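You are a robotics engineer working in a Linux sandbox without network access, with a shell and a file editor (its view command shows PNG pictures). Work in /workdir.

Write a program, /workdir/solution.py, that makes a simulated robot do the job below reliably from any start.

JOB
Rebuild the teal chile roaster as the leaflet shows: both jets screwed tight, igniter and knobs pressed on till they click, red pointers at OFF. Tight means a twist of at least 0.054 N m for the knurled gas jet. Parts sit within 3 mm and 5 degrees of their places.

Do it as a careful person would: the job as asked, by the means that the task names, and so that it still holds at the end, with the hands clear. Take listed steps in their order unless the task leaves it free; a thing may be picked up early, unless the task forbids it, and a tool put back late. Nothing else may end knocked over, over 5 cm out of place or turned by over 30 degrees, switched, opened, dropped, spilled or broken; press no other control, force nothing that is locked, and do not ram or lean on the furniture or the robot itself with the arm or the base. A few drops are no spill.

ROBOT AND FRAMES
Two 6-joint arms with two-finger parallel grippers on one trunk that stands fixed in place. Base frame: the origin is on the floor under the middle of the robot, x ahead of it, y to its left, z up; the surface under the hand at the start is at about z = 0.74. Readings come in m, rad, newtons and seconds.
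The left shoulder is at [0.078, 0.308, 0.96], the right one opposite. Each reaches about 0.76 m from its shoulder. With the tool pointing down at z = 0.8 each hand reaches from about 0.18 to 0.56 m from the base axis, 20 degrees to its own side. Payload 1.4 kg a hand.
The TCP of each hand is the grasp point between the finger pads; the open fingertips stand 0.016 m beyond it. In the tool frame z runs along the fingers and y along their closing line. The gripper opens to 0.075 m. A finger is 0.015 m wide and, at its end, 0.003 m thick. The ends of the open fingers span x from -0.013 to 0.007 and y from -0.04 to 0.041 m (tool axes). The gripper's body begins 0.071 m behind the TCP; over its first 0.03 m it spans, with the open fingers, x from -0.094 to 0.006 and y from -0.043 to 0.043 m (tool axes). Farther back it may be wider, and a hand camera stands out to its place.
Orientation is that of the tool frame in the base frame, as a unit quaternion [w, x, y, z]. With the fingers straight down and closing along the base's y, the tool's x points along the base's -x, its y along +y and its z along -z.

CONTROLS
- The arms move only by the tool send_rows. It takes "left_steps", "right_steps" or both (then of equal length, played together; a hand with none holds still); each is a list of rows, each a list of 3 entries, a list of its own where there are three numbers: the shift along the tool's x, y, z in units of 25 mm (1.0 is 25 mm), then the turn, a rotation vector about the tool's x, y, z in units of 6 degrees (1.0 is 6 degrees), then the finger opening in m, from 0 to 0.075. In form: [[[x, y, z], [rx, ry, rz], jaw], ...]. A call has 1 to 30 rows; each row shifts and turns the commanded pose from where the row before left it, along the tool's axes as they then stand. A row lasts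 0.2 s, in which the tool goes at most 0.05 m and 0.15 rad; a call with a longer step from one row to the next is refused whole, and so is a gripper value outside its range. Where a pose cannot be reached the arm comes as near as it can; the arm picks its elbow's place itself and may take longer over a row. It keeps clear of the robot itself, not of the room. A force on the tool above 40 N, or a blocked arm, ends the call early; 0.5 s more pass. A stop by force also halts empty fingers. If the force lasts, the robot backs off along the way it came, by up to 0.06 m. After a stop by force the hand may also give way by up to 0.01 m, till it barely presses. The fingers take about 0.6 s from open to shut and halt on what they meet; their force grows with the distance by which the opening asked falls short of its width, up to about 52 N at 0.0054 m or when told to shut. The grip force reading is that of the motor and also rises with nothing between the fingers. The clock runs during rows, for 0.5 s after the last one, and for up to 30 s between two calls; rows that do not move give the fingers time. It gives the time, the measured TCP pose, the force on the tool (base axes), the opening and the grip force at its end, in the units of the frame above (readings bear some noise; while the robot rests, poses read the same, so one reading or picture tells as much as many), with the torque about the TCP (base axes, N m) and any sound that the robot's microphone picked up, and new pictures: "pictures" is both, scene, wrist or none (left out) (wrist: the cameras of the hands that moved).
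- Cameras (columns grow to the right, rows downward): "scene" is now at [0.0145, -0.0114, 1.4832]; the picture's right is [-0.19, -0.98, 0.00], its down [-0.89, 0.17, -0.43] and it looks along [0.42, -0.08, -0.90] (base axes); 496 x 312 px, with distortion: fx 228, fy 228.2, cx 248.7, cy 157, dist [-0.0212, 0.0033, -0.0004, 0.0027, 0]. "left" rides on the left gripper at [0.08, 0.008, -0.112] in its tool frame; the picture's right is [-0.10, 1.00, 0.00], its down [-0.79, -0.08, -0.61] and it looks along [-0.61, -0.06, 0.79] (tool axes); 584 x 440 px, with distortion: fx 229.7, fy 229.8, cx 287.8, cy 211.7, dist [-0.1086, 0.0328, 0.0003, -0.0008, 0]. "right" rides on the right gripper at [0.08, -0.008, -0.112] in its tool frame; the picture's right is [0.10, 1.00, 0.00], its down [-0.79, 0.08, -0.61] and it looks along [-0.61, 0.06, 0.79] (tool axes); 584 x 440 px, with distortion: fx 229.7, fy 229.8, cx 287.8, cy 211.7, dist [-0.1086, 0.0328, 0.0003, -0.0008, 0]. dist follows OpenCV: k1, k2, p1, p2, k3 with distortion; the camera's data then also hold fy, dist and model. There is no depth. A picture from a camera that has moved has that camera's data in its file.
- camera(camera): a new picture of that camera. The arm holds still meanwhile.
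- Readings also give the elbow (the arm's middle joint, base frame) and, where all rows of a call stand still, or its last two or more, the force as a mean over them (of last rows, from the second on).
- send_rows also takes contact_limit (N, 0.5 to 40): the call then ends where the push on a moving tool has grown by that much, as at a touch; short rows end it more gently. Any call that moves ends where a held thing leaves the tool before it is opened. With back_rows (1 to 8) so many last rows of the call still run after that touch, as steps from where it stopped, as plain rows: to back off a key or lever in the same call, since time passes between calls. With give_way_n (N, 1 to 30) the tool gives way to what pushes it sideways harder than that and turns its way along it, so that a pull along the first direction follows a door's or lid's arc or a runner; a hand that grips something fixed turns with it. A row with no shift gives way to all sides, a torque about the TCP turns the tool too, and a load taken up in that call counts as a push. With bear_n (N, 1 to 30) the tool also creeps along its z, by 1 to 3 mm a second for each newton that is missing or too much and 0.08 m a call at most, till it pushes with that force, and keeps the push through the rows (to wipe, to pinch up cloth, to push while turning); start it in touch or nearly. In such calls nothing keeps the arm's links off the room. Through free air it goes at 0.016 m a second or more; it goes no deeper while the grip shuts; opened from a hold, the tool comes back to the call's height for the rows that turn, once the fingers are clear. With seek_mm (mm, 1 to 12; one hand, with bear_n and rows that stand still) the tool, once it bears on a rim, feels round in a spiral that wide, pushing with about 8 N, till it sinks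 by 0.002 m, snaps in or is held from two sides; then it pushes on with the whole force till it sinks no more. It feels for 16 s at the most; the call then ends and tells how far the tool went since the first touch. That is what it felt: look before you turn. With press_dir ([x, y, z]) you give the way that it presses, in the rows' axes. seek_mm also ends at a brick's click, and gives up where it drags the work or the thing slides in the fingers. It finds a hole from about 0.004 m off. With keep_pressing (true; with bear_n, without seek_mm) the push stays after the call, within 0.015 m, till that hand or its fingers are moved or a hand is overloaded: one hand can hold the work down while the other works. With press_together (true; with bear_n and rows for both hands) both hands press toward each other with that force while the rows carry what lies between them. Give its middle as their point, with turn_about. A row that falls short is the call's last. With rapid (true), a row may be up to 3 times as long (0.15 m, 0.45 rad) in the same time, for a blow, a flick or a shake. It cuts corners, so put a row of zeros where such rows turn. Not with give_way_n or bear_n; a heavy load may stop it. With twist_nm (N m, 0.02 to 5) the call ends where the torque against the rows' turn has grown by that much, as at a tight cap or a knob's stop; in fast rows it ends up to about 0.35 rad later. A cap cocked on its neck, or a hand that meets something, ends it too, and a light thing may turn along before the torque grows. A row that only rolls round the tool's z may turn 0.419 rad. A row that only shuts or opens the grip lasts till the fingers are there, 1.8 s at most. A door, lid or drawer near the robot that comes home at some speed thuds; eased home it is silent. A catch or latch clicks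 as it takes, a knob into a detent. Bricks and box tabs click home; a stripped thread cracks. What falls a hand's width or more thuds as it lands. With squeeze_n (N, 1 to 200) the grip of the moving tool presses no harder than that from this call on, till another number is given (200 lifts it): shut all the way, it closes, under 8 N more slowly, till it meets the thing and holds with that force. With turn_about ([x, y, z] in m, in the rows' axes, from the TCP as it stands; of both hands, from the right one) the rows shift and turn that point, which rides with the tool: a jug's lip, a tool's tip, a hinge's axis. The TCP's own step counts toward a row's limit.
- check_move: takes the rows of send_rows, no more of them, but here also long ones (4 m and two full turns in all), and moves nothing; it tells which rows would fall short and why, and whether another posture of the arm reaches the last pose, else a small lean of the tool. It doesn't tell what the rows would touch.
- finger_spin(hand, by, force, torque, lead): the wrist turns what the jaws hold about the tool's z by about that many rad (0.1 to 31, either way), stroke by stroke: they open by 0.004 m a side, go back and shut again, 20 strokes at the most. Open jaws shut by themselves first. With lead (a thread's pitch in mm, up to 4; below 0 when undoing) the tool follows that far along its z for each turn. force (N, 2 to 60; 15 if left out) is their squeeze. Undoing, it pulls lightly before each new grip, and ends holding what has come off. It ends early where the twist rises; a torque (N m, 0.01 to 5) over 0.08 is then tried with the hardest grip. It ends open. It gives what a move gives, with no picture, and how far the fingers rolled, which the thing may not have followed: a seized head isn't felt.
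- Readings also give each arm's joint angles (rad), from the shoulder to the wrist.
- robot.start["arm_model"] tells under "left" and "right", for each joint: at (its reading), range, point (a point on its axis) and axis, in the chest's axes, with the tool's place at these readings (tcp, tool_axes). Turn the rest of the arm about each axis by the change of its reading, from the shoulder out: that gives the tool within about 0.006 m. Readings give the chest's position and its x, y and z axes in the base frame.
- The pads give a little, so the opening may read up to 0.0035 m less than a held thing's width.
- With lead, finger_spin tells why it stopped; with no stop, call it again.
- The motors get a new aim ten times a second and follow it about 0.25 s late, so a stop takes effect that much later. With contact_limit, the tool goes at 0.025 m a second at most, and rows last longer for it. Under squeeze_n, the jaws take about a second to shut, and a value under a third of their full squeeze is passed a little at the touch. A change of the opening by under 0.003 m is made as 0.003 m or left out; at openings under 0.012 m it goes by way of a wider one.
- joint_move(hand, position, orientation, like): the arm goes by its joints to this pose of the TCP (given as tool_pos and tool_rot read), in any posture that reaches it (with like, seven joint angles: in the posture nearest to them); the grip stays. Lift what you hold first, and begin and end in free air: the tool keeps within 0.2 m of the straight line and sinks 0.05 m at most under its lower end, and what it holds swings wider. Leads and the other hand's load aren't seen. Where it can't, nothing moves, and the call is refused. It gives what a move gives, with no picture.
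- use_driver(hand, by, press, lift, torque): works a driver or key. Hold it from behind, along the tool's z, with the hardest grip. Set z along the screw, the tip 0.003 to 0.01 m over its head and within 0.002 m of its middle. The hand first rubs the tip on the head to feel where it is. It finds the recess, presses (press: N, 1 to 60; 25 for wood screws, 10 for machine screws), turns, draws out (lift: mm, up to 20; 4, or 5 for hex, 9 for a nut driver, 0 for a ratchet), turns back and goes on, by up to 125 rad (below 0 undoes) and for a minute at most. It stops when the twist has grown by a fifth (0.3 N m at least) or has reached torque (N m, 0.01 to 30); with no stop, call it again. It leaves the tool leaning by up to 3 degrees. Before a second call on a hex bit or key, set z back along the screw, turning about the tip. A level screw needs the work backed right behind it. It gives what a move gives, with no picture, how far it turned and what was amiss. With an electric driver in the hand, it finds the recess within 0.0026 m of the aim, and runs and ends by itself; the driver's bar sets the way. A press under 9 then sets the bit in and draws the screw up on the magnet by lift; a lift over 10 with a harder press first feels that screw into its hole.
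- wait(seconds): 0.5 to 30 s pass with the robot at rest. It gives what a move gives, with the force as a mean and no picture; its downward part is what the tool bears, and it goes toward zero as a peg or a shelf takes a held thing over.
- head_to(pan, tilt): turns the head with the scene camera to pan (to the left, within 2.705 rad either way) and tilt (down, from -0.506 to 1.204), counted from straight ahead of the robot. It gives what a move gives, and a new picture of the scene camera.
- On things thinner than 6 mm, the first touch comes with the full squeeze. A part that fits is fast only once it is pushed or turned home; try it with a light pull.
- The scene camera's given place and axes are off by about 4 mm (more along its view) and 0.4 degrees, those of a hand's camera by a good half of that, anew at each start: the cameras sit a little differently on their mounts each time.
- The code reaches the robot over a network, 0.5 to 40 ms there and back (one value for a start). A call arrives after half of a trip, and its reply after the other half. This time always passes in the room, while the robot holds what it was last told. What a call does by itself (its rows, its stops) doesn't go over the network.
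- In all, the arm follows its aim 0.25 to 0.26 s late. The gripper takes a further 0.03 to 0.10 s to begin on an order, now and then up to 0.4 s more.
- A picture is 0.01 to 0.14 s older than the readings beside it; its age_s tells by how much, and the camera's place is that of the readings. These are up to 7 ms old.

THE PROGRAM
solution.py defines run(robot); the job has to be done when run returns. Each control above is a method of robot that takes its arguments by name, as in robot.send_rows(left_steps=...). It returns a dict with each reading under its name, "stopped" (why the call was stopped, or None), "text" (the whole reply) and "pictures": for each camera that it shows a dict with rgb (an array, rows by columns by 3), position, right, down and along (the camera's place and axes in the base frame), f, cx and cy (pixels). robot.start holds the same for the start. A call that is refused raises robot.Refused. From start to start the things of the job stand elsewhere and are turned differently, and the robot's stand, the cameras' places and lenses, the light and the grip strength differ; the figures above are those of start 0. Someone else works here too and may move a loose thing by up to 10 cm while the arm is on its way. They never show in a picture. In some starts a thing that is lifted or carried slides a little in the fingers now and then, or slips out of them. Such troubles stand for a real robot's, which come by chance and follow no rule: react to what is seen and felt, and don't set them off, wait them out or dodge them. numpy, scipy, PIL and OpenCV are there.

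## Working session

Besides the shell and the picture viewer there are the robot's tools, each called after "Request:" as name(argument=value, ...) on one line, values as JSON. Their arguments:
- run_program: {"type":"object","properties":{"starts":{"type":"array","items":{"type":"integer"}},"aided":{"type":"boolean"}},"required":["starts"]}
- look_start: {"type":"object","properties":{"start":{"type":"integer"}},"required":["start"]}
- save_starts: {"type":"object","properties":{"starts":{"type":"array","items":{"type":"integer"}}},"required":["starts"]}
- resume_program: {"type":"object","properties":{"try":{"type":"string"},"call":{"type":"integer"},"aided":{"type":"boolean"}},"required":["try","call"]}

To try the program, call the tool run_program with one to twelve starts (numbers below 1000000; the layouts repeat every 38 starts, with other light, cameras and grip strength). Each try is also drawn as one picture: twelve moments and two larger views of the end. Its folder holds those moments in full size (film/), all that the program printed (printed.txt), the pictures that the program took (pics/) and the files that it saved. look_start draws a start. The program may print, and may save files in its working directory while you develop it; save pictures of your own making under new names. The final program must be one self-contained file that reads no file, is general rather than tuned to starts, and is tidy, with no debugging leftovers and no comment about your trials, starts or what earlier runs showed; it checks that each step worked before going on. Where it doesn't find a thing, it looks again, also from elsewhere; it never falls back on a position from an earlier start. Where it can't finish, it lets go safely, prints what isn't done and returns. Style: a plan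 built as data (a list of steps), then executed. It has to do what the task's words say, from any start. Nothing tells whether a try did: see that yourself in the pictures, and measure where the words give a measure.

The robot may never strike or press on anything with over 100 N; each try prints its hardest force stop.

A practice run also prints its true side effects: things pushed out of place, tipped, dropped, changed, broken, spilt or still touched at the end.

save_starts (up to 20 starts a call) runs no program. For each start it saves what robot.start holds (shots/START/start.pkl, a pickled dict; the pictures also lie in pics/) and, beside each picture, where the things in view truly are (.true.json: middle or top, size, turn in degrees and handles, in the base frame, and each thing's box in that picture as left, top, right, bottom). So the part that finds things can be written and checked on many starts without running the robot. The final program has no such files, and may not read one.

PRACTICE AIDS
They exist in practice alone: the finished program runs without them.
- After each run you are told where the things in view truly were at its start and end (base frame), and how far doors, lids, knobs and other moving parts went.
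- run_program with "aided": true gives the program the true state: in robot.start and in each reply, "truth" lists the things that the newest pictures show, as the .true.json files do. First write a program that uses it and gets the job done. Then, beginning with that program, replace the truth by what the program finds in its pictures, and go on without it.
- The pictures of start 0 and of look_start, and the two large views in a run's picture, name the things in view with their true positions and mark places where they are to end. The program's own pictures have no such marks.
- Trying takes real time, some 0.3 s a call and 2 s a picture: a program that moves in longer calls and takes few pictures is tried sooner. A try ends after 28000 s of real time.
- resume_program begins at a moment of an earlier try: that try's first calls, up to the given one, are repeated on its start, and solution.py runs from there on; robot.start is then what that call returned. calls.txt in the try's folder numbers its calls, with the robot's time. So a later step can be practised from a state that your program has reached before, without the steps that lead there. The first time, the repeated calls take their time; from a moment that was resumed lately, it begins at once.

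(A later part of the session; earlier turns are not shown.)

```bash
cd /workdir; cat src/82_route.py src/90_plan.py src/95_run.py src/54_parts.py
```

```text
# ----------------------------------------------------- planning the grasps

EXTRA_MOVE = 25.0    # the cost of setting a part down once more
CRAMPED, AWKWARD, HOPELESS = 50.0, 130.0, 200.0
TIPPING_ATTITUDES = np.array([hand_pose((0, 0, 0), yaw, lean) @ at(0, 0, 0, roll) for yaw in range(-90, 91, 30)
                              for lean in range(0, 73, 9) for roll in range(-180, 180, 30)])


def hand_costs(arm, poses, opening, relief):
    """What it costs to bring the open hand down to each of these poses."""
    lean = np.degrees(np.arccos(np.clip(-poses[..., 2, 2], -1, 1)))
    cost = (arm.strain(poses) + 0.5 * np.minimum(arm.strain(drawn_back(poses, 25)), 100)
            + 0.15 * lean + 0.3 * np.maximum(0, gaze_of(poses) - 80))
    for pose in arm.failures:
        cost += np.interp(norm(carry(poses, HAND_CORNERS) - carry(pose, HAND_CORNERS)).max(-1), (20, 45), (30, 0))
    near = (cost < np.inf) & (lean < 74)
    tips, rest = hand_points(opening)
    for points, margin, room, price in ((tips, 1, 1.5, 100), (tips, 2, 0, 2), (tips, 4, 0, 0.5),
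                                        (rest, 4, 3, 30), (rest, 9, 15, 0.5)):
        lack = np.maximum(0, room - relief.clearance(poses[near], points, margin))
        cost[near] += price * np.minimum(lack, 10)
    return np.where(near, cost, np.inf)


def bare_places(relief, radius):
    """Some places near the robot where the table has room for a part."""
    places = grid((380, 0), (160, 420), 20).reshape(-1, 3) + (0, 0, TABLE)
    places = places[(relief.height(places, radius + 25) == TABLE) & (places[:, 0] > 180 + radius)]
    crowding = sum(relief.height(places, radius + more) > TABLE for more in (50, 80))
    merit = -abs(places[:, 0] - 300) - abs(abs(places[:, 1]) - 200) / 2 - 60 * crowding
    return places[best_apart(places, merit, 120, 5)]


def plan_tipping(arm, kind, grip, held, relief):
    """The cost and the hand's pose for letting a part go at bare table, so that it tips into a way of resting."""
    places = sorted(bare_places(relief, kind.radius), key=lambda place: norm(place - SHOULDER[arm.side]))[:2]
    hands = np.reshape([at(*place, arm.heading(place)) @ TIPPING_ATTITUDES for place in places], (-1, 4, 4))
    slant = np.degrees(np.arccos(np.max([(hands @ held)[:, 2, :3] @ rest[2, :3] for rest in kind.rests], 0) * 0.999))
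    hands, slant = hands[slant < 68], slant[slant < 68]
    part, hand = (carry(hands, points)[..., 2].min(1)
                  for points in (carry(held, kind.surface), np.vstack(hand_points(grip.opening))[::3]))
    fall = np.maximum(0, part - hand + 4)
    hands[:, 2, 3] += TABLE + fall - part
    return min(zip(hand_costs(arm, hands, grip.opening, relief) + 0.5 * slant + fall, hands),
               key=lambda option: option[0], default=(np.inf, None))


class Route:
    """The cheapest way of a part to its seat, if need be with a new grasp on the way."""

    def __init__(self, bench, part, step):
        self.part, self.kind, self.arm = part, part.kind, bench.carrier
        self.relief = bench.relief(without=part)
        self.ways = list(itertools.product(bench.arms, self.kind.grips))
        self.stations = [bench.roaster @ step.seat]
        self.solve()
        if self.cost > EXTRA_MOVE + 10:
            self.stations += self.spare_seats(bench) + self.spare_places()
            self.solve()
        if self.cost > HOPELESS and self.kind.slab and not bench.carrier:
            self.choose_grasp([self.tipping_costs(arm, grip) for arm, grip in self.ways])

    def spare_seats(self, bench):
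        others = [other.pose for other in bench.loose if other is not self.part]
        return [seat @ at(0, 0, 0, turn) for seat in bench.free_seats(self.kind)
                if all(norm((seat - pose)[:3, 3]) > 20 for pose in others)
                for turn in self.kind.spare_turns]

    def spare_places(self):
        if (rest := self.kind.rest_like(self.part.pose)) is None:
            return []
        return [frame(place) @ attitude for place in bare_places(self.relief, self.kind.radius)
                for attitude in headings(ROLLED if rest is NOSED else rest, self.kind.symmetry, 30)]

    def tipping_costs(self, arm, grip):
        """For each grasp, what it costs to go on by letting the part tip over on the table."""
        within_reach = self.costs(arm, grip, self.part.pose, grip.poses, self.relief).min(0) < AWKWARD
        return np.array([plan_tipping(arm, self.kind, grip, inv(grasp), self.relief)[0] if reached else np.inf
                         for grasp, reached in zip(grip.poses, within_reach)])

    def costs(self, arm, grip, pose, grasps, relief):
        """Rows for the part's equal turns, and columns for the grasps."""
        return grip.risk + hand_costs(arm, pose @ self.kind.turns[:, None] @ grasps, grip.opening, relief)

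    def solve(self):
        """Find what it costs to go on from each station, and from that the best next move."""
        tables = [np.array([self.costs(arm, grip, station, grip.poses, self.relief).min(0)
                            for station in self.stations]) for arm, grip in self.ways]
        onward = np.r_[0, np.full(len(self.stations) - 1, np.inf)]
        for _ in range(4):
            after = [(1.5 * table + onward[:, None]).min(0) for table in tables]
            again = np.min([(table + then).min(1) for table, then in zip(tables, after)], 0)
            onward = np.minimum(onward, again + EXTRA_MOVE)
        if self.arm and self.arm.load:
            self.choose_station(onward)
        else:
            self.choose_grasp(after)

    def choose_grasp(self, after):
        options, self.cramped = [], True
        for (arm, grip), then in zip(self.ways, after):
            first = self.costs(arm, grip, self.part.pose, grip.poses, self.relief)
            cost = first + then
            self.cramped &= not np.any((first < CRAMPED + grip.risk) & (cost < HOPELESS))
            turn, grasp = np.unravel_index(cost.argmin(), cost.shape)
            options.append((cost.min(), arm, grip, self.kind.turns[turn] @ grip.poses[grasp]))
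        self.cost, self.arm, self.grip, self.grasp = min(options, key=lambda option: option[0])

    def choose_station(self, onward):
        """Where to set the part down as it now sits in the hand, and at which of its equal turns."""
        cost = np.array([self.costs(self.arm, self.arm.hold, station, inv(self.arm.held)[None], self.relief)
                         for station in self.stations])[..., 0] * 1.5 + onward[:, None]
        station, turn = np.unravel_index(cost.argmin(), cost.shape)
        self.cost, self.final = cost.min(), station == 0
        self.station = self.stations[station] @ self.kind.turns[turn]


RAKE = Grip(np.array([at(-gap, 0, 7) @ frame(w=(0, np.radians(tilt), 0)) @ pinch((9, 0, 0), yaw, lean)
                      for gap in (3, 5, 7) for tilt in (0, 10) for yaw in (90, 270) for lean in (-15, 0, 15, 30)]),
            0, 18)


def plan_rake(bench, part):
    """Cost, arm, first pose and pull of the best way to roll a lying part to where it can be taken."""
    kind, relief, options = part.kind, bench.relief(without=part), []
    middle = carry(part.pose, kind.shape[0].core().mean(0))
    ground = at(*middle[:2], middle[2] - kind.radius, yaw_of(part.pose @ inv(ALONG_X)))
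    for arm, heading in itertools.product(bench.arms, (60, 75, 90, 105, 120, 240, 255, 270, 285, 300)):
        way = (ground @ at(0, 0, 0, heading))[:3, 0]
        starts = np.vstack([ground @ at(x, 0, 0, heading) @ RAKE.poses for x in (-6, 0, 6)])
        lead = np.tile(carry(RAKE.poses, PADS[:3, 3][None])[:, 0, 0], 3)
        first = hand_costs(arm, starts, RAKE.opening, relief) + 3 * lead + 0.1 * abs(heading % 180 - 90)
        worst = 0
        for length in (8, 13, 20, 30, 42) if first.min() < 2 * HOPELESS else ():
            pull = frame(length * way)
            worst = np.maximum(worst, hand_costs(arm, pull @ starts, RAKE.opening, relief))
            cost = first + worst + min(
                hand_costs(arm, pull @ part.pose @ grip.poses, grip.opening, relief).min() for grip in kind.grips)
            options.append((cost.min() - 0.1 * length, arm, starts[cost.argmin()], pull))
    return min(options, key=lambda option: option[0], default=(np.inf, None, None, None))


# ---------------------------------------------------------------- the plan

@dataclass(eq=False)
class Step:
    name: str
    kind: Kind
    seat: np.ndarray
    fasten: object = None


def slot(angle):
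    return at(0, 0, 0, angle) @ at(101.65, 0, 1, 180)


PLAN = [
    Step("screw in the left gas jet", JET, at(*STUDS[0], 3), screw),
    Step("screw in the right gas jet", JET, at(*STUDS[1], 3), screw),
    Step("press in the igniter", IGNITER, at(*SOCKET, 2), press),
    Step("set the burner body over the jets", BURNER, at(0, 0, 0)),
    Step("set on the large flame ring", LARGE_RING, at(0, 0, 24)),
    Step("set on the large flame cover", LARGE_COVER, at(0, 0, 32)),
    Step("set on the small flame ring", SMALL_RING, at(0, 0, 36)),
    Step("set on the small flame cover", SMALL_COVER, at(0, 0, 44)),
    Step("put in the back left pan support", SUPPORT, slot(45)),
    Step("put in the back right pan support", SUPPORT, slot(315)),
    Step("put in the front left pan support", SUPPORT, slot(135)),
    Step("put in the front right pan support", SUPPORT, slot(225)),
    Step("press on the left knob", KNOB, at(*STEMS[0], 3), press),
    Step("press on the right knob", KNOB, at(*STEMS[1], 3), press),
    Step("lay the screen on the supports", SCREEN, at(0, 0, 70.5, -90)),
]


# ---------------------------------------------------------- doing the plan

PATIENCE = 14    # troubles that one piece of work may meet


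def get_bearings(bench):
    bench.find_landmarks()
    for arm in bench.arms:
        bench.place_lens(arm)
        bench.survey_roaster(arm)


def do_step(bench, step):
    """Move a part until it sits on its seat, and fasten it there."""
    for _ in range(12):
        if step in bench.fitted:
            return step.fasten and step.fasten(bench, step)
        (deliver if bench.carrier else fetch)(bench, step)
    raise Trouble(f"the {step.kind.name} does not get nearer to its seat")


def recover(bench, trouble):
    """After a trouble: stop pushing, see what the hands still hold, and lift them clear."""
    for arm in bench.arms:
        arm.bias = np.zeros(6)
        if arm.pose[2, 3] > 930 and not arm.load:
            continue
        arm.relax()
        if arm.load and not arm.hold.fits(arm.width):
            bench.lose(arm.load.kind, arm.pose @ arm.held)
            arm.load = None
        arm.weight = arm.load.kind.weight if arm.load else 0.0
        if not arm.load and arm.jaw == 0:
            arm.grip(arm.width + 12)
        arm.line((raised if arm.load else drawn_back)(arm.pose, 30))
        if arm.load and arm.load.kind is SUPPORT:
            with suppress(Trouble):
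                measure_load(bench, arm)
    if isinstance(trouble, Unseen):
        arm = bench.carrier or bench.nearer_arm(bench.roaster[:3, 3])
        try:
            bench.survey_roaster(arm)
        except Unseen:
            bench.survey_roaster(bench.other(arm))


def persist(bench, work, *arguments):
    """Do a piece of work, and after a trouble go on with it from where things then stand."""
    trouble = None
    for _ in range(PATIENCE):
        try:
            if trouble:
                recover(bench, trouble)
            return work(bench, *arguments)
        except (Trouble, bench.robot.Refused) as error:
            note("TROUBLE", str(error))
            trouble = error
    raise Trouble(str(trouble))


def stand_back(bench):
    """Put back what a hand still holds, and take both hands out of the way."""
    if bench.carrier:
        put_back(bench)
    for arm in bench.arms:
        bench.park(arm)


def run(robot):
    bench, todo = Bench(robot), list(PLAN)
    try:
        for work in (get_bearings, bring_roaster, Bench.survey_parts):
            persist(bench, work)
        for step in PLAN:
            persist(bench, do_step, step)
            todo.remove(step)
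    except Trouble as trouble:
        print(f"Stopped, because {trouble}. Not done:", *(step.name for step in todo), sep="\n- ")
    try:
        persist(bench, stand_back)
    except Trouble as trouble:
        print(f"The hands are not out of the way, because {trouble}.")
# --------------------------------------------------------------- the parts
# A part's frame has its origin under its middle, as it sits on the roaster.

ROUND = 15    # a round part is taken to look the same after every turn of so many degrees
LEANS = range(-20, 56, 5)
CLEAR = {BLACK: 0.3, RED: 0.1, WOOD: 0.22}    # the contrast at which a mark is taken to be seen


@dataclass(eq=False)
class Grip:
    poses: np.ndarray    # of the hand, in the part's frame
    width: float
    opening: int
    squeeze: int = 200
    risk: float = 0.0    # what it costs on top, if the hold is poor
    spare: int = 0       # so much wider the fingers open to let go
    backoff: float = 0.0    # so far the fingers come and go along their length, if the part overhangs them

    def fits(self, width):
        return abs(width - self.width) < 3.5

    def way_out(self, grasp, height):
        """The poses through which the open hand leaves a grasp, up to that height."""
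        back = grasp @ at(0, 0, -self.backoff)
        return [back, drawn_back(back, max(0, height - (back - grasp)[2, 3]))]


def pinches(point, yaws=(0,), leans=LEANS):
    return np.array([pinch(point, yaw, lean) for yaw in yaws for lean in leans])


def table_pinches(rest, places, yaws, leans, gap=1.7):
    """Grasps on a part that lies so, with the fingertips just off the table."""
    return inv(rest) @ np.vstack([pinches((x, y, gap), yaws, leans) for x, y in places])


def all_round(*points):
    """Grasps that close along y at these points of a part, from any side."""
    return np.array([frame(point) @ hand_pose((0, 0, 0), yaw, lean) @ inv(PADS)
                     for point in points for yaw in (0, 180) for lean in range(0, 360, 10)])


def plate(corners):
    """A black piece that stands in the x-z plane."""
    return Hull(BLACK, [(x, y, z) for x, z in corners for y in (-3.65, 3.65)])


def lying(radius, middle):
    return at(-middle, 0, radius) @ ALONG_X


def headings(rest, period, step):
    """The distinct attitudes of a part that rests so and, upright, has this symmetry."""
    return [at(0, 0, 0, yaw) @ rest for yaw in range(0, period if abs(rest[2, 2]) > 0.9 else 360, step)]


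@dataclass(eq=False)
class Kind(Model):
    name: str
    shape: list
    grips: list
    lift: float                 # so far above its seat, it is clear of it
    count: int = 1
    weight: float = 0.0         # N
    symmetry: int = ROUND
    marks: int = 0              # so many of its last solids tell how it is turned
    play: float = 2.0           # so far off its seat, it still goes in
    rim: float = 5.0            # so far above its seat it rests if it does not
    steady: bool = False        # whether it stays put if it is let go up there
    aside: float = 0.0          # so far beside its seat, it stands out against what is behind it
    enough: float = 1.2         # how much outline and colour together prove it to be there
    rests: tuple = (np.eye(4),)    # the ways in which it lies on flat ground
    homes: tuple = ()           # its places in the stand
    spare_turns: tuple = ()     # turns at which a seat can hold it between two grasps
    slab: Slab = None           # its flat body, if it may come to lie in any way

    def __post_init__(self):
        super().__init__(self.name, self.shape)
        self.turns = np.array([at(0, 0, 0, yaw) for yaw in range(0, 360, self.symmetry)])
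        self.surface = points_on(self.shape, 6)
        self.radius = int(norm(self.surface[:, :2]).max())
        self.lean = 2.5 + 150 / norm(self.surface).max()    # so aslant it may seem on its seat

    def best_turn(self, shot, pose):
        """The pose turned about the part's own axis to where its marks stand out, and whether they do."""
        poses = pose @ np.array([at(0, 0, 0, yaw) for yaw in np.arange(-0.5, 0.5, 1 / 180) * self.symmetry])
        contrast = np.zeros(len(poses))
        for mark in self.shape[len(self.shape) - self.marks:]:
            inside, around = (shot.sample(shot.bands, shot.project(carry(poses, points)))[..., mark.colour]
                              for points in (mark.core(), halo(mark)))
            contrast += np.maximum(0, inside.mean(1) - np.percentile(around, 80, axis=1)) / CLEAR[mark.colour]
        return (poses[contrast.argmax()], True) if contrast.max() > 1 else (pose, not self.marks)

    def rest_like(self, pose):
        """The way of lying that this pose comes close to, if any."""
        return next((rest for rest in self.rests if rest[2, :3] @ pose[2, :3] > 0.87), None)

    def in_view(self, shot, pose, pixels=0):
        """Whether a picture shows most of the part, and at least so large."""
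        points = carry(pose, self.surface)
        return (norm(pose[:3, 3] - shot.eye) < 420 and np.ptp(shot.project(points), axis=0).max() > pixels
                and shot.sees(points, self.shape).mean() > 0.62)


@dataclass(eq=False)
class Part:
    kind: Kind
    pose: np.ndarray
    doubtful: bool = False    # whether it may lie in another way than one picture suggested
    misses: int = 0           # how often the fingers have failed to close on it

    def doubt(self):
        self.doubtful = self.kind in (JET, IGNITER) or self.kind.slab is not None


UPRIGHT, ROLLED, FALLEN = np.eye(4), lying(7.3, 6), lying(6, 19)
PROPPED, NOSED = (at(0, 0, z) @ frame(w=(0, tilt, 0)) @ at(0, 0, -7.7) for z, tilt in ((10.5, 0.8), (7.5, 2.48)))
OVERTURNED, END_FOR_END = (frame((0, 0, height), (0, np.pi, 0)) for height in (12.6, 39))
FLAT = [at(0, 38 * sign, 3.65) @ frame(w=(sign * np.pi / 2, 0, 0)) for sign in (1, -1)]
JET = Kind(
    "gas jet", [Tube(BRASS, 7.6, 0, 11.8), cone(BRASS, (7.4, 11.8), (2, 15.4)), Tube(BLACK, 3, -0.1, 0)],
    [Grip(pinches((0, 0, 3.5)), 13.7, 25, 25), Grip(pinches((0, 0, 7.5)), 13.7, 25, 25, risk=15),
     Grip(table_pinches(ROLLED, [(0, 0)], (0, 180), range(-30, 56, 5), 3.5), 13.7, 25, 25, risk=20)],
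    lift=9, count=2, play=1.5, enough=1.1, rests=[UPRIGHT, ROLLED, NOSED],
    homes=[at(x, 110, 22) for x in (-23, 23)])
IGNITER = Kind(
    "igniter", [Tube(WHITE, 6.3, 10, 29), Tube(WHITE, 2.9, 29, 31.5), Tube(BRASS, 2.7, 0, 10)],
    [Grip(table_pinches(FALLEN, [(-3, y) for y in (-2, 0, 2)], (75, 90, 105, 255, 270, 285), (0, 20, 40)),
          31.5, 42, 25),
     Grip(table_pinches(FALLEN, [(x, 0) for x in (-5, 0, 6)], (0, 180), range(-30, 56, 5)), 10.6, 19, 40, spare=6),
     Grip(pinches((0, 0, 14), leans=range(-45, 56, 5)), 10.6, 26, 40)],
    lift=12, play=1.5, rim=7, aside=24, rests=[UPRIGHT, FALLEN], homes=[at(0, 60, 13)])
BURNER = Kind(
    "burner body", [Tube(METAL, 56.6, 18, 24), Tube(METAL, 49.9, 0, 18), Tube(METAL, 35, 24, 28, 31),
                    Tube(METAL, 14.5, 24, 37), Tube(METAL, 9.5, 37, 43),
                    *(Tube(BLACK, 3.1, 24, 24.3, pose=at(0, y, 0)) for y in (22, -22))],
    [Grip(pinches((0, 0, 26), range(0, 180, 10)), 28.6, 44),
     Grip(pinches((0, 0, 38.5), range(0, 180, 10), range(60, 80, 4)), 18.5, 36)],
    lift=20, weight=2.3, symmetry=180, marks=2, steady=True)
LARGE_RING = Kind(
    "large flame ring", [Tube(BRASS, 56.6, -0.5, 13.5, 37.2)],
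    [Grip(pinches((0, 46.6, 5.5), (0, 180)), 19.2, 34)], lift=10, weight=4.0, steady=True)
LARGE_COVER = Kind(
    "large flame cover", [Tube(BLACK, 60, 7.6, 9.8, 30), Tube(BLACK, 35, 0, 7.6, 32)],
    [Grip(pinches((0, 45, 3), (0, 180)), 30.2, 44)], lift=10, weight=2.5, steady=True)
HOOP, DISC = Tube(BRASS, 19.1, 0.4, 15.1, 12.3), Tube(BLACK, 22, 8, 12.6)
SMALL_RING = Kind(
    "small flame ring", [HOOP],
    [Grip(pinches((0, 0, 4)), 35.8, 46), Grip(all_round((0, 0, 7.7)), 35.8, 46, risk=30)],
    lift=12, weight=0.8, rim=6, steady=True, slab=Slab.of(HOOP))
SMALL_COVER = Kind(
    "small flame cover", [DISC, Tube(BLACK, 9.5, 0, 8)],
    [Grip(pinches((0, 0, 3)), 42.6, 56),
     Grip(np.vstack([all_round((0, 0, 10)), table_pinches(OVERTURNED, [(0, 0)], (0, 180), range(-30, 61, 5))]),
          42.6, 56, risk=30)],
    lift=11, weight=0.8, rim=6, steady=True, aside=85, slab=Slab.of(DISC))
PROFILE = [(-11.5, 0), (11.5, 0), (11.5, 48), (20.5, 58), (50, 64), (50, 69.5), (-4, 69.5), (-4, 77), (-11.5, 77)]
SUPPORT = Kind(
    "pan support", [plate([(-11.5, 0), (11.5, 0), (11.5, 69.5), (-11.5, 69.5)]),
                    plate([(11.5, 48), (20.5, 58), (20.5, 69.5), (11.5, 69.5)]),
                    plate([(20.5, 58), (50, 64), (50, 69.5), (20.5, 69.5)]),
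                    plate([(-11.5, 69.5), (-4, 69.5), (-4, 77), (-11.5, 77)])],
    [Grip(pinches((0, 0, 24), (0, 180), range(-30, 46, 5)), 7.6, 24),
     Grip(np.vstack([table_pinches(rest, [(0, 0)], (90, 270), range(-30, 56, 5)) for rest in FLAT]),
          23, 36, risk=20, backoff=18),
     Grip(all_round((0, 0, 10), (0, 0, 34), (3, 0, 58)), 7.6, 24, risk=30)],
    lift=20, count=4, weight=0.6, symmetry=360, play=1.8, rim=16, rests=FLAT,
    slab=Slab(BLACK, frame(w=(np.pi / 2, 0, 0)), 7.3, outline(np.pad(PROFILE, ((0, 0), (0, 1))), 6),
              np.array([(0, 6, 0), (0, 24, 0), (0, 42, 0), (-3, 62, 0), (16, 63, 0), (38, 66, 0)]),
              np.array([(0, 0, 6), (-3, 0, 62), (38, 0, 66)])),
    homes=[at(0, y, 6) for y in (11, -29, -69, -109)], spare_turns=(0, 180))
KNOB = Kind(
    "gas knob", [Tube(WHITE, 19.8, 0, 13.5), box(WHITE, (-17.7, 17.7), (-5.5, 5.5), (13.5, 27.5)),
                 box(RED, (2.5, 15.5), (-1.5, 1.5), (27.5, 27.8))],
    [Grip(pinches((0, 0, 4), range(0, 360, 15)), 38.6, 54), Grip(pinches((0, 0, 16), (0, 180)), 10.9, 28)],
    lift=18, count=2, weight=0.3, symmetry=360, marks=1, rim=14)
HANDLE_PLACE = at(141.3, 0, 26.2)
HANDLE = Model("handle", [Tube(WOOD, 9.7, -28, 28, pose=ALONG_X), Tube(WOOD, 7, -30.7, 30.7, pose=ALONG_X)])
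SCREEN = Kind(
    "roasting screen", [Tube(METAL, 101.6, 2.5, 4.1, 93.5), Tube(METAL, 99, 0.8, 6, 96.6),
                        Tube(WOOD, 9.7, -29, 29, pose=HANDLE_PLACE @ ALONG_X)],
    # Its handle is pinched from end to end, so that it cannot swing down between the pads.
    [Grip(np.array([HANDLE_PLACE @ hand_pose((0, 0, 0), yaw, lean) @ at(-10.5, 0, -5)
                    for yaw in (90, 270) for lean in range(-10, 56, 5)]), 61.4, 75)],
    lift=9, weight=2.3, symmetry=360, marks=1, enough=1.42, spare_turns=(90, 180, 270))
RIM = Model("rim", SCREEN.shape[:2])
KINDS = (SCREEN, LARGE_COVER, LARGE_RING, BURNER, SUPPORT, SMALL_COVER, KNOB, SMALL_RING, IGNITER, JET)
```

```bash
cd /workdir; cat tools/dr.py tools/h_drop.py tools/h_full.py tools/fake.py tools/build.py tools/ed.py; cat src/70_arm.py
```

```text
"""logging harness around core.run for practice runs"""
import sys; sys.path.insert(0,'/workdir/tools')
from dv import *
import dv, core, traceback
LOG=[None]; BENCH=[None]; T0=time.time()
def say(*a):
    print(f'#{REC[0].n} t{REC[0].t:.0f}',*a,file=LOG[0],flush=True)
DEADLINE=[1e9]; CAP=[None]
class Overtime(Exception): pass
class Rec2(Rec):
    def __getattr__(s,name):
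        if name.startswith('_'): raise AttributeError(name)
        if name=='Refused': return s._r.Refused
        def f(**k):
            if s.t>DEADLINE[0]: DEADLINE[0]=1e9; raise Overtime()
            try: r=getattr(s._r,name)(**k)
            except s._r.Refused as e: s.n+=1; say('REFUSED',name,str(e)[:300]); raise
            s.n+=1; s.log.append((name,{a:b for a,b in k.items() if 'steps' not in a},{a:b for a,b in r.items() if a not in('pictures','text')})); s.t=r.get('time_s',s.t)
            if r.get('truth') is not None and r.get('pictures'): s.truth=r['truth']
            extra=' | '.join(l for l in r['text'].split('\n') if l.strip() and not l.startswith(('left_','right_','chest','time_s','head pan','left joints','right joints','stops so far')))
            if extra and name not in('camera','head_to') or r.get('stopped'): say('   **',name,extra[:300])
            return r
        return f
NAMES={getattr(core,v).name:k for k,v in KINDNAMES.items()}
def middle(kind): return np.r_[(36,0) if kind is SCREEN else ((kind.surface.min(0)+kind.surface.max(0))/2)[:2],HEIGHT[kind.name]/2]
def versus(kind,pose):
    c=carry(pose,middle(kind)); ts=[t for t in REC[0].truth if t['name']==NAMES[kind.name]]
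    if not ts: return ''
    t=min(ts,key=lambda t:norm(1000*np.array(t['centre'])-c)); p=1000*np.array(t['centre'])
    out='| err %s'%(c-p)
    R=[x for x in REC[0].truth if x['name']=='chile roaster']
    if R:
        R=true_roaster(R); l=carry(inv(R),p)
        if abs(l[0]+32)<150 and abs(l[1])<130: out+=' rel %s true %s'%(carry(inv(BENCH[0].roaster),c)-l,l-(0,0,middle(kind)[2]))
    out+=' tilt %.0f'%t['tilt']
    if kind.symmetry!=ROUND: out+=' dyaw %.1f'%wrap(yaw_of(pose)-yaw_of(part_pose(t)),180)
    return out
def show(x):
    return fmt(x) if isinstance(x,np.ndarray) and x.shape==(4,4) else fmtw(x) if isinstance(x,np.ndarray) and x.shape==(6,) else '%.2f'%x if isinstance(x,float) else x
PICS={}
def keep(tag,shot,pose):
    rec=REC[0]
    if id(shot.rgb) not in PICS: PICS[id(shot.rgb)]=(shot.rgb,cv2.imencode('.jpg',shot.rgb,[cv2.IMWRITE_JPEG_QUALITY,97,cv2.IMWRITE_JPEG_SAMPLING_FACTOR,cv2.IMWRITE_JPEG_SAMPLING_FACTOR_444])[1])
    rec.notes.append(dict(tag=tag,n=rec.n,jpg=PICS[id(shot.rgb)][1],pic=dict(f=shot.focal[0],fy=shot.focal[1],cx=shot.centre[0],cy=shot.centre[1],dist=shot.dist),cam=shot.pose.copy(),
        bodies=[(shape_name(s),p) for s,p in shot.bodies],pose=pose,truth=rec.truth,roaster=BENCH[0].roaster,width=[a.width for a in BENCH[0].arms]))
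    for k in list(PICS)[:-3]: del PICS[k]
def shape_name(s):
    if s is CAMERA_BODY: return 'camera'
    for m in (*KINDS,*LANDMARKS):
        if m.shape is s: return m.name
    return next(w for w in range(-5,82) if hand_shape(w) is s)
def named(n): return CAMERA_BODY if n=='camera' else hand_shape(n) if isinstance(n,int) else next(m for m in (*KINDS,*LANDMARKS) if m.name==n).shape
def reshot(n): return Shot(dict(n['pic'],rgb=cv2.imdecode(n['jpg'],1)),n['cam'],[(named(s),p) for s,p in n['bodies']])
def _note(tag,*a):
    if len(a)>=3 and isinstance(a[2],Fit):
        shot,model,fit=a[:3]
        if fit.pose is None: return say(tag,'none')
        if tag.startswith('sight') and (fit.count<60 or (model is not ROASTER and fit.score<0.42)): return
        if tag.startswith('stock') and fit.score<0.3: return
        extra=versus(model,fit.pose) if isinstance(model,Kind) else ''
        R=[x for x in REC[0].truth if x['name']=='chile roaster']
        if model is ROASTER and R: extra='| err '+fmtw(twist(BENCH[0].roaster,true_roaster(R)))
        say(tag,*([] if tag.startswith('sight') else [fmt(fit.pose)]),'s%.2f n%d'%(fit.score,fit.count),*map(show,a[3:]),extra); keep(tag,shot,fit.pose)
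    elif tag=='study':
        shots,kind,merit,pose=a; say('study',kind.name,fmt(pose),'%.2f'%merit,versus(kind,pose))
        for sh in shots: keep('study '+kind.name,sh,pose)
    elif tag in('poised','lowered'):
        b,arm,station,x=a; say(tag,fmtw(twist(inv(b.roaster)@arm.pose@arm.held,station)),show(x),'w%.1f'%arm.width,'bend %.2f'%arm.q[2])
    else: say(tag,*map(show,a))
core.note=_note
_Bench=core.Bench
def go(robot,body=None,state=None):
    LOG[0]=open('log.txt','w')
    class B(_Bench):
        def __new__(cls,r):
            if state:
                b=pickle.load(open(glob.glob('/workdir/runs/'+state)[0],'rb')); b.robot._r=robot; REC[0]=b.robot
            else: b=_Bench(r)
            BENCH[0]=b; return b
    REC[0]=Rec2(robot); core.Bench=B
    persist=core.persist
    def logged(bench,work,*a):
        say('=====',work.__name__,*[s.name for s in a],'real %.0f cpu %.0f'%(time.time()-T0,time.process_time())); DEADLINE[0]=REC[0].t+CAP[0] if CAP[0] else 1e9; return persist(bench,work,*a)
    core.persist=logged
    try:
        if body: body(B(REC[0]))
        else: core.run(REC[0])
    except Exception: traceback.print_exc(); traceback.print_exc(file=LOG[0])
    finally:
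        say('end real %.0f cpu %.0f'%(time.time()-T0,time.process_time())); pickle.dump(REC[0].notes,open('notes.pkl','wb')); pickle.dump(REC[0].log[1:],open('log.pkl','wb'))
HEIGHT={'gas jet':16,'igniter':32,'burner body':43,'large flame ring':14,'large flame cover':12,'small flame ring':14,'small flame cover':14,'pan support':77,'gas knob':28,'roasting screen':36}
def truly(step):
    k=step.kind; m=middle(k).copy(); m[2]=HEIGHT[k.name]/2; R=[x for x in REC[0].truth if x['name']=='chile roaster']
    ts=[t for t in REC[0].truth if t['name']==NAMES[k.name]]
    if not R or not ts: return None
    offs=[(carry(inv(true_roaster(R)),1000*np.array(t['centre']))-carry(step.seat,m),t['tilt']) for t in ts]
    return min(offs,key=lambda o:norm(o[0]))
_confirm=core.confirm
OVERRULE=[False]
def confirm2(bench,arm,step,part):
    try: _confirm(bench,arm,step,part); ok=True
    except Trouble as e: ok=False; err=e
    t=truly(step)
    if t is not None:
        good=norm(t[0][:2])<3.3 and abs(t[0][2])<2.5 and t[1]<5
        say('verdict',ok,good,t[0],t[1])
        if good and not ok and OVERRULE[0]:
            if part in bench.loose: bench.loose.remove(part)
            bench.fitted.append(step); return
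    if not ok: raise err
core.confirm=confirm2
def steps(ks):
    def body(b):
        for work in (get_bearings,bring_roaster,Bench.survey_parts): core.persist(b,work)
        for k in ks:
            try:
                core.persist(b,do_step,PLAN[k])
            except (Trouble,Overtime) as e:
                say('TROUBLE GIVEN UP',repr(e))
                if isinstance(e,Overtime): core.recover(b,e)
                try: core.persist(b,stand_back)
                except (Trouble,Overtime) as e: say('TROUBLE STUCK',repr(e)); return
                if 2<k<8 or k<2:
                    pass
        core.persist(b,stand_back)
    return body
# injected drops
DROP=[None]; import random
def inject(chance,seed):
    rng=random.Random(seed); pick=core.pick; done=set(); plain=Rec2.__getattr__
    def pick2(bench,route):
        key=len(bench.fitted); close=core.close_on
        def close2(*a):
            r=close(*a)
            if key not in done and rng.random()<chance.get(route.kind,0.6): DROP[0]=[route.arm,rng.randint(4,25)]
            done.add(key); return r
        core.close_on=close2
        try: pick(bench,route)
        finally: core.close_on=close
    core.pick=pick2
    def send_rows(s,**k):
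        call=plain(s,'send_rows'); d=DROP[0]
        if d and not d[0].load: DROP[0]=d=None
        if not d or d[0].side+'_steps' not in k: return call(**k)
        arm=d[0]; key=arm.side+'_steps'; rows=k[key]
        if len(rows)<=d[1]: d[1]-=len(rows); return call(**k)
        DROP[0]=None; n=min(d[1],26); still=[[0,0,0],[0,0,0]]; jaw=min(0.075,(arm.width+14)/1000)
        r=call(**{key:rows[:n]+[[*row[:2],jaw] for row in (rows[n:n+2]+[still,still,still])[:3]]})
        say('INJECTED',arm.load.kind.name,fmt(arm.pose),'->',np.array(r[arm.side+'_tool_pos'])*1000)
        r=call(**{key:[[*still,0.0]]})
        with suppress(s.Refused): r=plain(s,'joint_move')(hand=arm.side,position=r[arm.side+'_tool_pos'],orientation=r[arm.side+'_tool_rot'],like=r[arm.side+'_joint angles'])
        return dict(r,stopped='the held thing left the tool (injected)')
    Rec2.send_rows=send_rows
_stock=core.Bench.take_stock
def stock2(self,arm,shot):
    if any(self.traces.values()):
        keep('search',shot,np.eye(4)); REC[0].notes[-1]['missing']=[k.name for k in KINDS if self.missing(k)]
        for k in KINDS:
            if self.missing(k):
                known=[carry(p,middle(k)) for s,p in self.bodies() if s is k.shape]
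                for t in REC[0].truth:
                    if t['name']==NAMES[k.name] and all(norm(1000*np.array(t['centre'])-c)>15 for c in known): say('missing',k.name,'truly',1000*np.array(t['centre']),t['yaw'],t['tilt'])
    return _stock(self,arm,shot)
core.Bench.take_stock=stock2
import sys; sys.path.insert(0,'/workdir/tools')
from dr import *
def run(robot):
    core.PATIENCE=8; OVERRULE[0]=False; CAP[0]=320
    inject({**{k:0 for k in KINDS},SCREEN:0.6,SUPPORT:0.33,KNOB:0.25,JET:0.1},os.getcwd())
    go(robot,steps(range(15)))
import sys; sys.path.insert(0,'/workdir/tools')
from dr import *
def run(robot):
    core.PATIENCE=6; OVERRULE[0]=False; CAP[0]=420
    go(robot,steps(range(15)))
import sys; sys.path.insert(0,'/workdir/tools')
from dv import *
core.note=lambda *a:None
START=pickle.load(open('/workdir/shots/0/start.pkl','rb'))
def fake_bench(s,drag=True,L=None,flip=0):
    b=Bench(Fake(START)); L=L or layout(s); c=b.calibration; rng=np.random.default_rng(s)
    R=true_roaster(L)
    if drag: R[0,3]=352 if abs(yaw_of(R))<90 else 327
    c.put(ROASTER,R,1,1)
    sup=sorted([part_pose(t) for t in L if t['name']=='pan support'],key=lambda T:T[1,3])
    S=sup[0]@at(0,109,-6); S=at(*S[:2,3],740,wrap(yaw_of(S),180)); c.put(STAND,S,1,1); c.put(BOARD,at(S[0,3]+112,S[1,3]+590,740),1,1)
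    for t in L:
        if t['name'] in KINDNAMES:
            T=part_pose(t); k=kind_of(t)
            if k is IGNITER and t['tilt']>45: T=at(*(1000*np.array(t['centre'][:2])),740,t['yaw']+180*flip)@at(3,0,0)@k.rests[1]
            if k is KNOB: T=T@at(0,0,0,rng.choice([0,180]))
            if k is not SUPPORT: b.loose.append(Part(k,T))
    b.loose+=[Part(SUPPORT,h) for h in b.homes(SUPPORT)]
    for k in(JET,IGNITER):
        for h in b.homes(k):
            if b.missing(k) and all(norm((p.pose-h)[:3,3])>10 for p in b.loose): b.loose.append(Part(k,h))
    return b
def lean(T): return np.degrees(np.arccos(-T[2,2]))*(1 if T[2,0]<=0 else -1)
def plan(b,step):
    txt=''
    for n in range(5):
        r=min((Route(b,p,step) for p in b.loose if p.kind is step.kind),key=lambda r:r.cost)
        if r.cost>HOPELESS: txt+=' FAIL%.0f'%r.cost; break
        a=r.arm; W=r.part.pose@r.grasp; a.hold=r.grip; a.held=inv(r.grasp); a.load=r.part; b.loose.remove(r.part)
        d=Route(b,r.part,step); a.load=None; b.loose.append(r.part); V=d.station@r.grasp
        txt+=('%.0f'%r.cost if n==0 else '+')+a.side[0].upper()+'%s%.0f/%.1f>%.0f'%('abc'[step.kind.grips.index(r.grip)],lean(W),a.angles(W)[2],lean(V))
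        r.part.pose=d.station
        if d.final: break
    b.loose.remove(r.part); b.fitted.append(step); return txt
if __name__=='__main__':
    for s in map(int,sys.argv[1:]):
        b=fake_bench(s); t0=time.time()
        print(s,' '.join(plan(b,step) for step in PLAN),'t%.0f'%(time.time()-t0),flush=True)
import glob,sys
src=''.join(open(f).read() for f in sorted(glob.glob('/workdir/src/*.py')))
open('/workdir/tools/core.py','w').write(src)
if 'final' in sys.argv: open('/workdir/solution.py','w').write(src.rstrip()+'\n')
print(src.count('\n'),'lines')
import glob
def sub(a,b,count=1):
    hits=[(f,open(f).read()) for f in sorted(glob.glob('/workdir/src/*.py'))]
    hits=[(f,s) for f,s in hits if a in s]
    n=sum(s.count(a) for f,s in hits)
    assert n==count,(n,a)
    for f,s in hits: open(f,'w').write(s.replace(a,b))
# ------------------------------------------------------------------ an arm

TRAVEL_HEIGHT = 845.0    # nothing of the hand or its load goes lower between two places
EASY_BEND = 0.85         # an elbow that is bent less reads badly and may stall
TRUNK = (170, 860)       # the hand is kept ahead of this x or above this z
DITHER = np.outer([1, -0.85, 0.7, -0.55, 0.4, -0.25, 0.1, 0], [12, 16, -16, 16, 16, 16]) / 1000


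class Arm:
    """Moves one arm between true poses, through its joint angles."""

    def __init__(self, robot, side, calibration):
        self.robot, self.side, self.calibration = robot, side, calibration
        self.sign = np.sign(SHOULDER[side][1])
        self.take(robot.start)
        self.mount = inv(forward(side, self.q)[0]) @ camera_pose(robot.start["pictures"][side])
        self.lens_shift = np.zeros(3)
        self.command = self.q     # the joint angles last asked for
        self.bias = np.zeros(6)   # by how much they lead the readings at rest
        self.jaw = 75.0           # the opening asked for
        self.load = None          # the part in the hand
        self.hold = None          # the grip that holds it
        self.held = np.eye(4)     # its pose in the tool frame
        self.weight = 0.0         # how much of it the arm bears
        self.adrift = False       # whether rows fell short, which leaves the command unknown
        self.clicks = 0
        self.failures = []        # poses of the hand that did not work

    def take(self, reply):
        read = frame(1000 * np.array(reply[self.side + "_tool_pos"]))
        w, x, y, z = reply[self.side + "_tool_rot"]
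        read[:3, :3] = Rotation.from_quat([x, y, z, w]).as_matrix()
        self.reply, self.q = reply, inverse(self.side, read)
        self.width = 1000 * reply[self.side + "_width"]

    @property
    def pose(self):
        return self.calibration.pose(self.side, self.q)

    def heading(self, point):
        return np.degrees(np.arctan2(*(point - SHOULDER[self.side])[1::-1]))

    def angles(self, poses, least_bend=LOW[2]):
        return self.calibration.angles(self.side, poses, least_bend)

    def strain(self, poses):
        """A cost for each pose that grows near the arm's limits and is infinite beyond them."""
        q = self.angles(poses, 0.0)
        margin = np.minimum(q - LOW, HIGH - q).min(-1)
        bend = np.minimum(q[..., 2], inverse(self.side, poses)[..., 2])
        room = (carry(poses, HAND_CORNERS)[..., ::2] - TRUNK).max(-1).min(-1)
        cost = (100 * np.maximum(0, 1.05 - bend) ** 2 + 300 * np.maximum(0, 0.22 - margin) ** 2
                + 0.1 * np.maximum(0, 25 - room) ** 2 + 20 * np.maximum(0, -2.0 - q[..., 1]))
        return np.where((margin > 0.03) & (bend > LOW[2]) & (room > 5), cost, np.inf)

    def aim(self, pose, force=(0, 0, 0), least_bend=LOW[2]):
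        """The joint angles to ask for, for the hand to carry its load at a pose and push so."""
        q = np.clip(self.angles(pose, least_bend), LOW, HIGH)
        lift = np.array([0, 0, self.weight])
        wrench = np.r_[lift + force, np.cross(pose[:3, :3] @ self.held[:3, 3], lift)]
        return q + self.bias + forward(self.side, q)[1].T @ wrench / STIFFNESS

    def overshoot(self, poses, force):
        """The poses that have to be asked for, for the hand to push so at each of these."""
        return np.reshape([self.calibration.pose(self.side, self.aim(pose, force)) for pose in poses], (-1, 4, 4))

    def rows(self, path):
        """The argument of a call with one row for each set of joint angles."""
        poses = np.array([forward(self.side, q)[0] for q in (self.command, *path)])
        steps = inv(poses[:-1]) @ poses[1:]
        turns = Rotation.from_matrix(steps[:, :3, :3]).as_rotvec(degrees=True)
        return {self.side + "_steps": [[shift.tolist(), turn.tolist(), self.jaw / 1000]
                                       for shift, turn in zip(steps[:, :3, 3] / 25, turns / 6)]}

    def can_follow(self, path):
        """Whether the robot finds a path clear of itself."""
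        path = np.array(path)[np.linspace(0, len(path) - 1, 30).round().astype(int)]
        return "fall short" not in self.robot.check_move(**self.rows(path))["text"]

    def play(self, path, **options):
        path = np.clip(path, LOW - 0.03, HIGH + 0.01)
        for piece in np.split(path, range(30, len(path), 30)):
            self.take(self.robot.send_rows(**self.rows(piece), **options))
            self.command = self.q if self.reply["stopped"] else piece[-1]
            self.clicks += any(sound in self.reply["text"] for sound in ("snap", "click"))
            self.adrift |= "out of reach" in self.reply["text"]
            if why := self.reply["stopped"]:
                raise (Blocked if "blocked" in why else Trouble)(f"the {self.side} arm stopped: {why}")
            if "meet the other arm" in self.reply["text"]:
                self.anchor()
                raise Blocked("the arms are in each other's way")
        if self.adrift:
            self.anchor()

    def anchor(self):
        """Command the pose where the hand is."""
        position, orientation, like = (self.reply[f"{self.side}_{name}"]
                                       for name in ("tool_pos", "tool_rot", "joint angles"))
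        self.command = self.q
        with suppress(self.robot.Refused):
            self.take(self.robot.joint_move(hand=self.side, position=position, orientation=orientation, like=like))
            self.adrift = False

    def paced(self, path, pace):
        """Rows through these joint angles at up to so many mm a row, easing in and out."""
        path = np.array([self.command, *path])
        poses = [forward(self.side, q)[0] for q in path]
        steps = np.array([twist(b, a) for a, b in zip(poses, poses[1:])])
        costs = np.max([norm(steps[:, :3]), 320 * norm(steps[:, 3:]),
                        250 * abs(np.diff(path, axis=0)).max(1)], 0) / pace
        marks = np.r_[0, np.cumsum(costs + 1e-6)]
        count = int(np.ceil(marks[-1])) + 2
        speeds = np.minimum(1, np.minimum(np.arange(count), np.arange(count)[::-1]) * 0.4 + 0.3)
        times = np.cumsum(speeds) / speeds.sum() * marks[-1]
        return np.transpose([np.interp(times, marks, joint) for joint in path.T])

    def follow(self, path, pace=40.0):
        self.play(self.paced(path, pace))

    def straight(self, start, end):
        """Joint angles along a line. Where it rises, the elbow is not stretched further."""
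        lower = min(start, end, key=lambda pose: pose[2, 3])
        upright = norm(twist(end, start)[:2]) < 3
        least_bend = min(EASY_BEND, self.angles(lower)[2] - 0.15) if upright else 0
        step = twist(end, start)
        count = int(max(norm(step[:3]) / 15, norm(step[3:]) / 0.06)) + 1
        return [self.aim(nudge(start, step * k / count), least_bend=max(LOW[2], least_bend))
                for k in range(1, count + 1)]

    def line(self, *poses, pace=25.0):
        self.follow([q for ends in zip((self.pose, *poses), poses) for q in self.straight(*ends)], pace)

    def outline(self):
        """Points on the hand and its load, in the tool frame. The load may turn between the pads."""
        load = [carry(pivoted(self.held, angle), self.load.kind.surface) for angle in (-25, 0, 25) if self.load]
        return np.vstack([*hand_points(round(self.width)), *load])

    def way_to(self, pose, relief):
        """A path straight up, across above everything on the way, and straight down to the pose."""
        points, floor = self.outline(), TRAVEL_HEIGHT

        def aloft(T):
            return raised(T, max(0, floor - carry(T, points)[:, 2].min()))

        def eased(T):
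            return self.calibration.pose(self.side, self.angles(aloft(T), EASY_BEND))

        for floor in np.arange(floor, 1000, 12):
            q0, q1 = self.angles(eased(self.pose)), self.angles(eased(pose))
            across = np.array([eased(self.calibration.pose(self.side, q))
                               for q in np.linspace(q0, q1, int(abs(q1 - q0).max() / 0.05) + 2)])
            if relief.clearance(across, points, 22).min() > 20:
                break
        return (self.straight(self.pose, aloft(self.pose)) + [self.aim(T) for T in across]
                + self.straight(aloft(pose), pose))

    def shake(self, q, size=1.0):
        """Ask for these joint angles, and shake the joints' friction off."""
        lead = self.paced([q], 20)[:-1] if abs(q - self.command).max() > 0.025 else []
        self.play([*lead, *q + size * DITHER])

    def settle(self, pose, within=0.6, tries=4, point=(0, 0, 0)):
        """Correct until a point of the hand is in place."""
        for k in range(tries):
            self.shake(self.aim(pose))
            lag = np.clip(self.angles(pose), LOW, HIGH) - self.q
            self.bias = np.clip(self.bias + (0.5 if k else 0.8) * lag, -0.08, 0.08)
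            error = carry(pose, point) - carry(self.pose, point)
            if norm(error[:2]) < within and abs(error[2]) < 2 * within:
                break

    def relax(self):
        """Stop pushing and carrying, so that the arm does not spring when it lets go."""
        self.weight = 0.0
        self.follow([self.q + self.bias], 20)

    def grip(self, opening, **options):
        self.jaw = float(np.clip(opening, 0, 75))
        self.play([self.command], **options)

    def shoot(self, bodies):
        picture = self.robot.camera(camera=self.side)["pictures"][self.side]
        self.q = inverse(self.side, camera_pose(picture) @ inv(self.mount))
        self.calibration.moved_to(self.side, self.q)
        shot = Shot(picture, None)
        self.locate(shot, bodies)
        return shot

    def locate(self, shot, bodies):
        """Give a shot the camera's pose and the bodies in view, as they are known by now."""
        hand = self.pose
        shot.pose = hand @ frame(self.lens_shift) @ self.mount
        shot.bodies = [(hand_shape(round(self.width)), hand), *bodies]

    def spread_at(self, point):
        """The covariance with which the camera tells the pose of a thing at this point."""
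        return self.calibration.spread(self.calibration.sensitivity(self.side, self.q, point))
```

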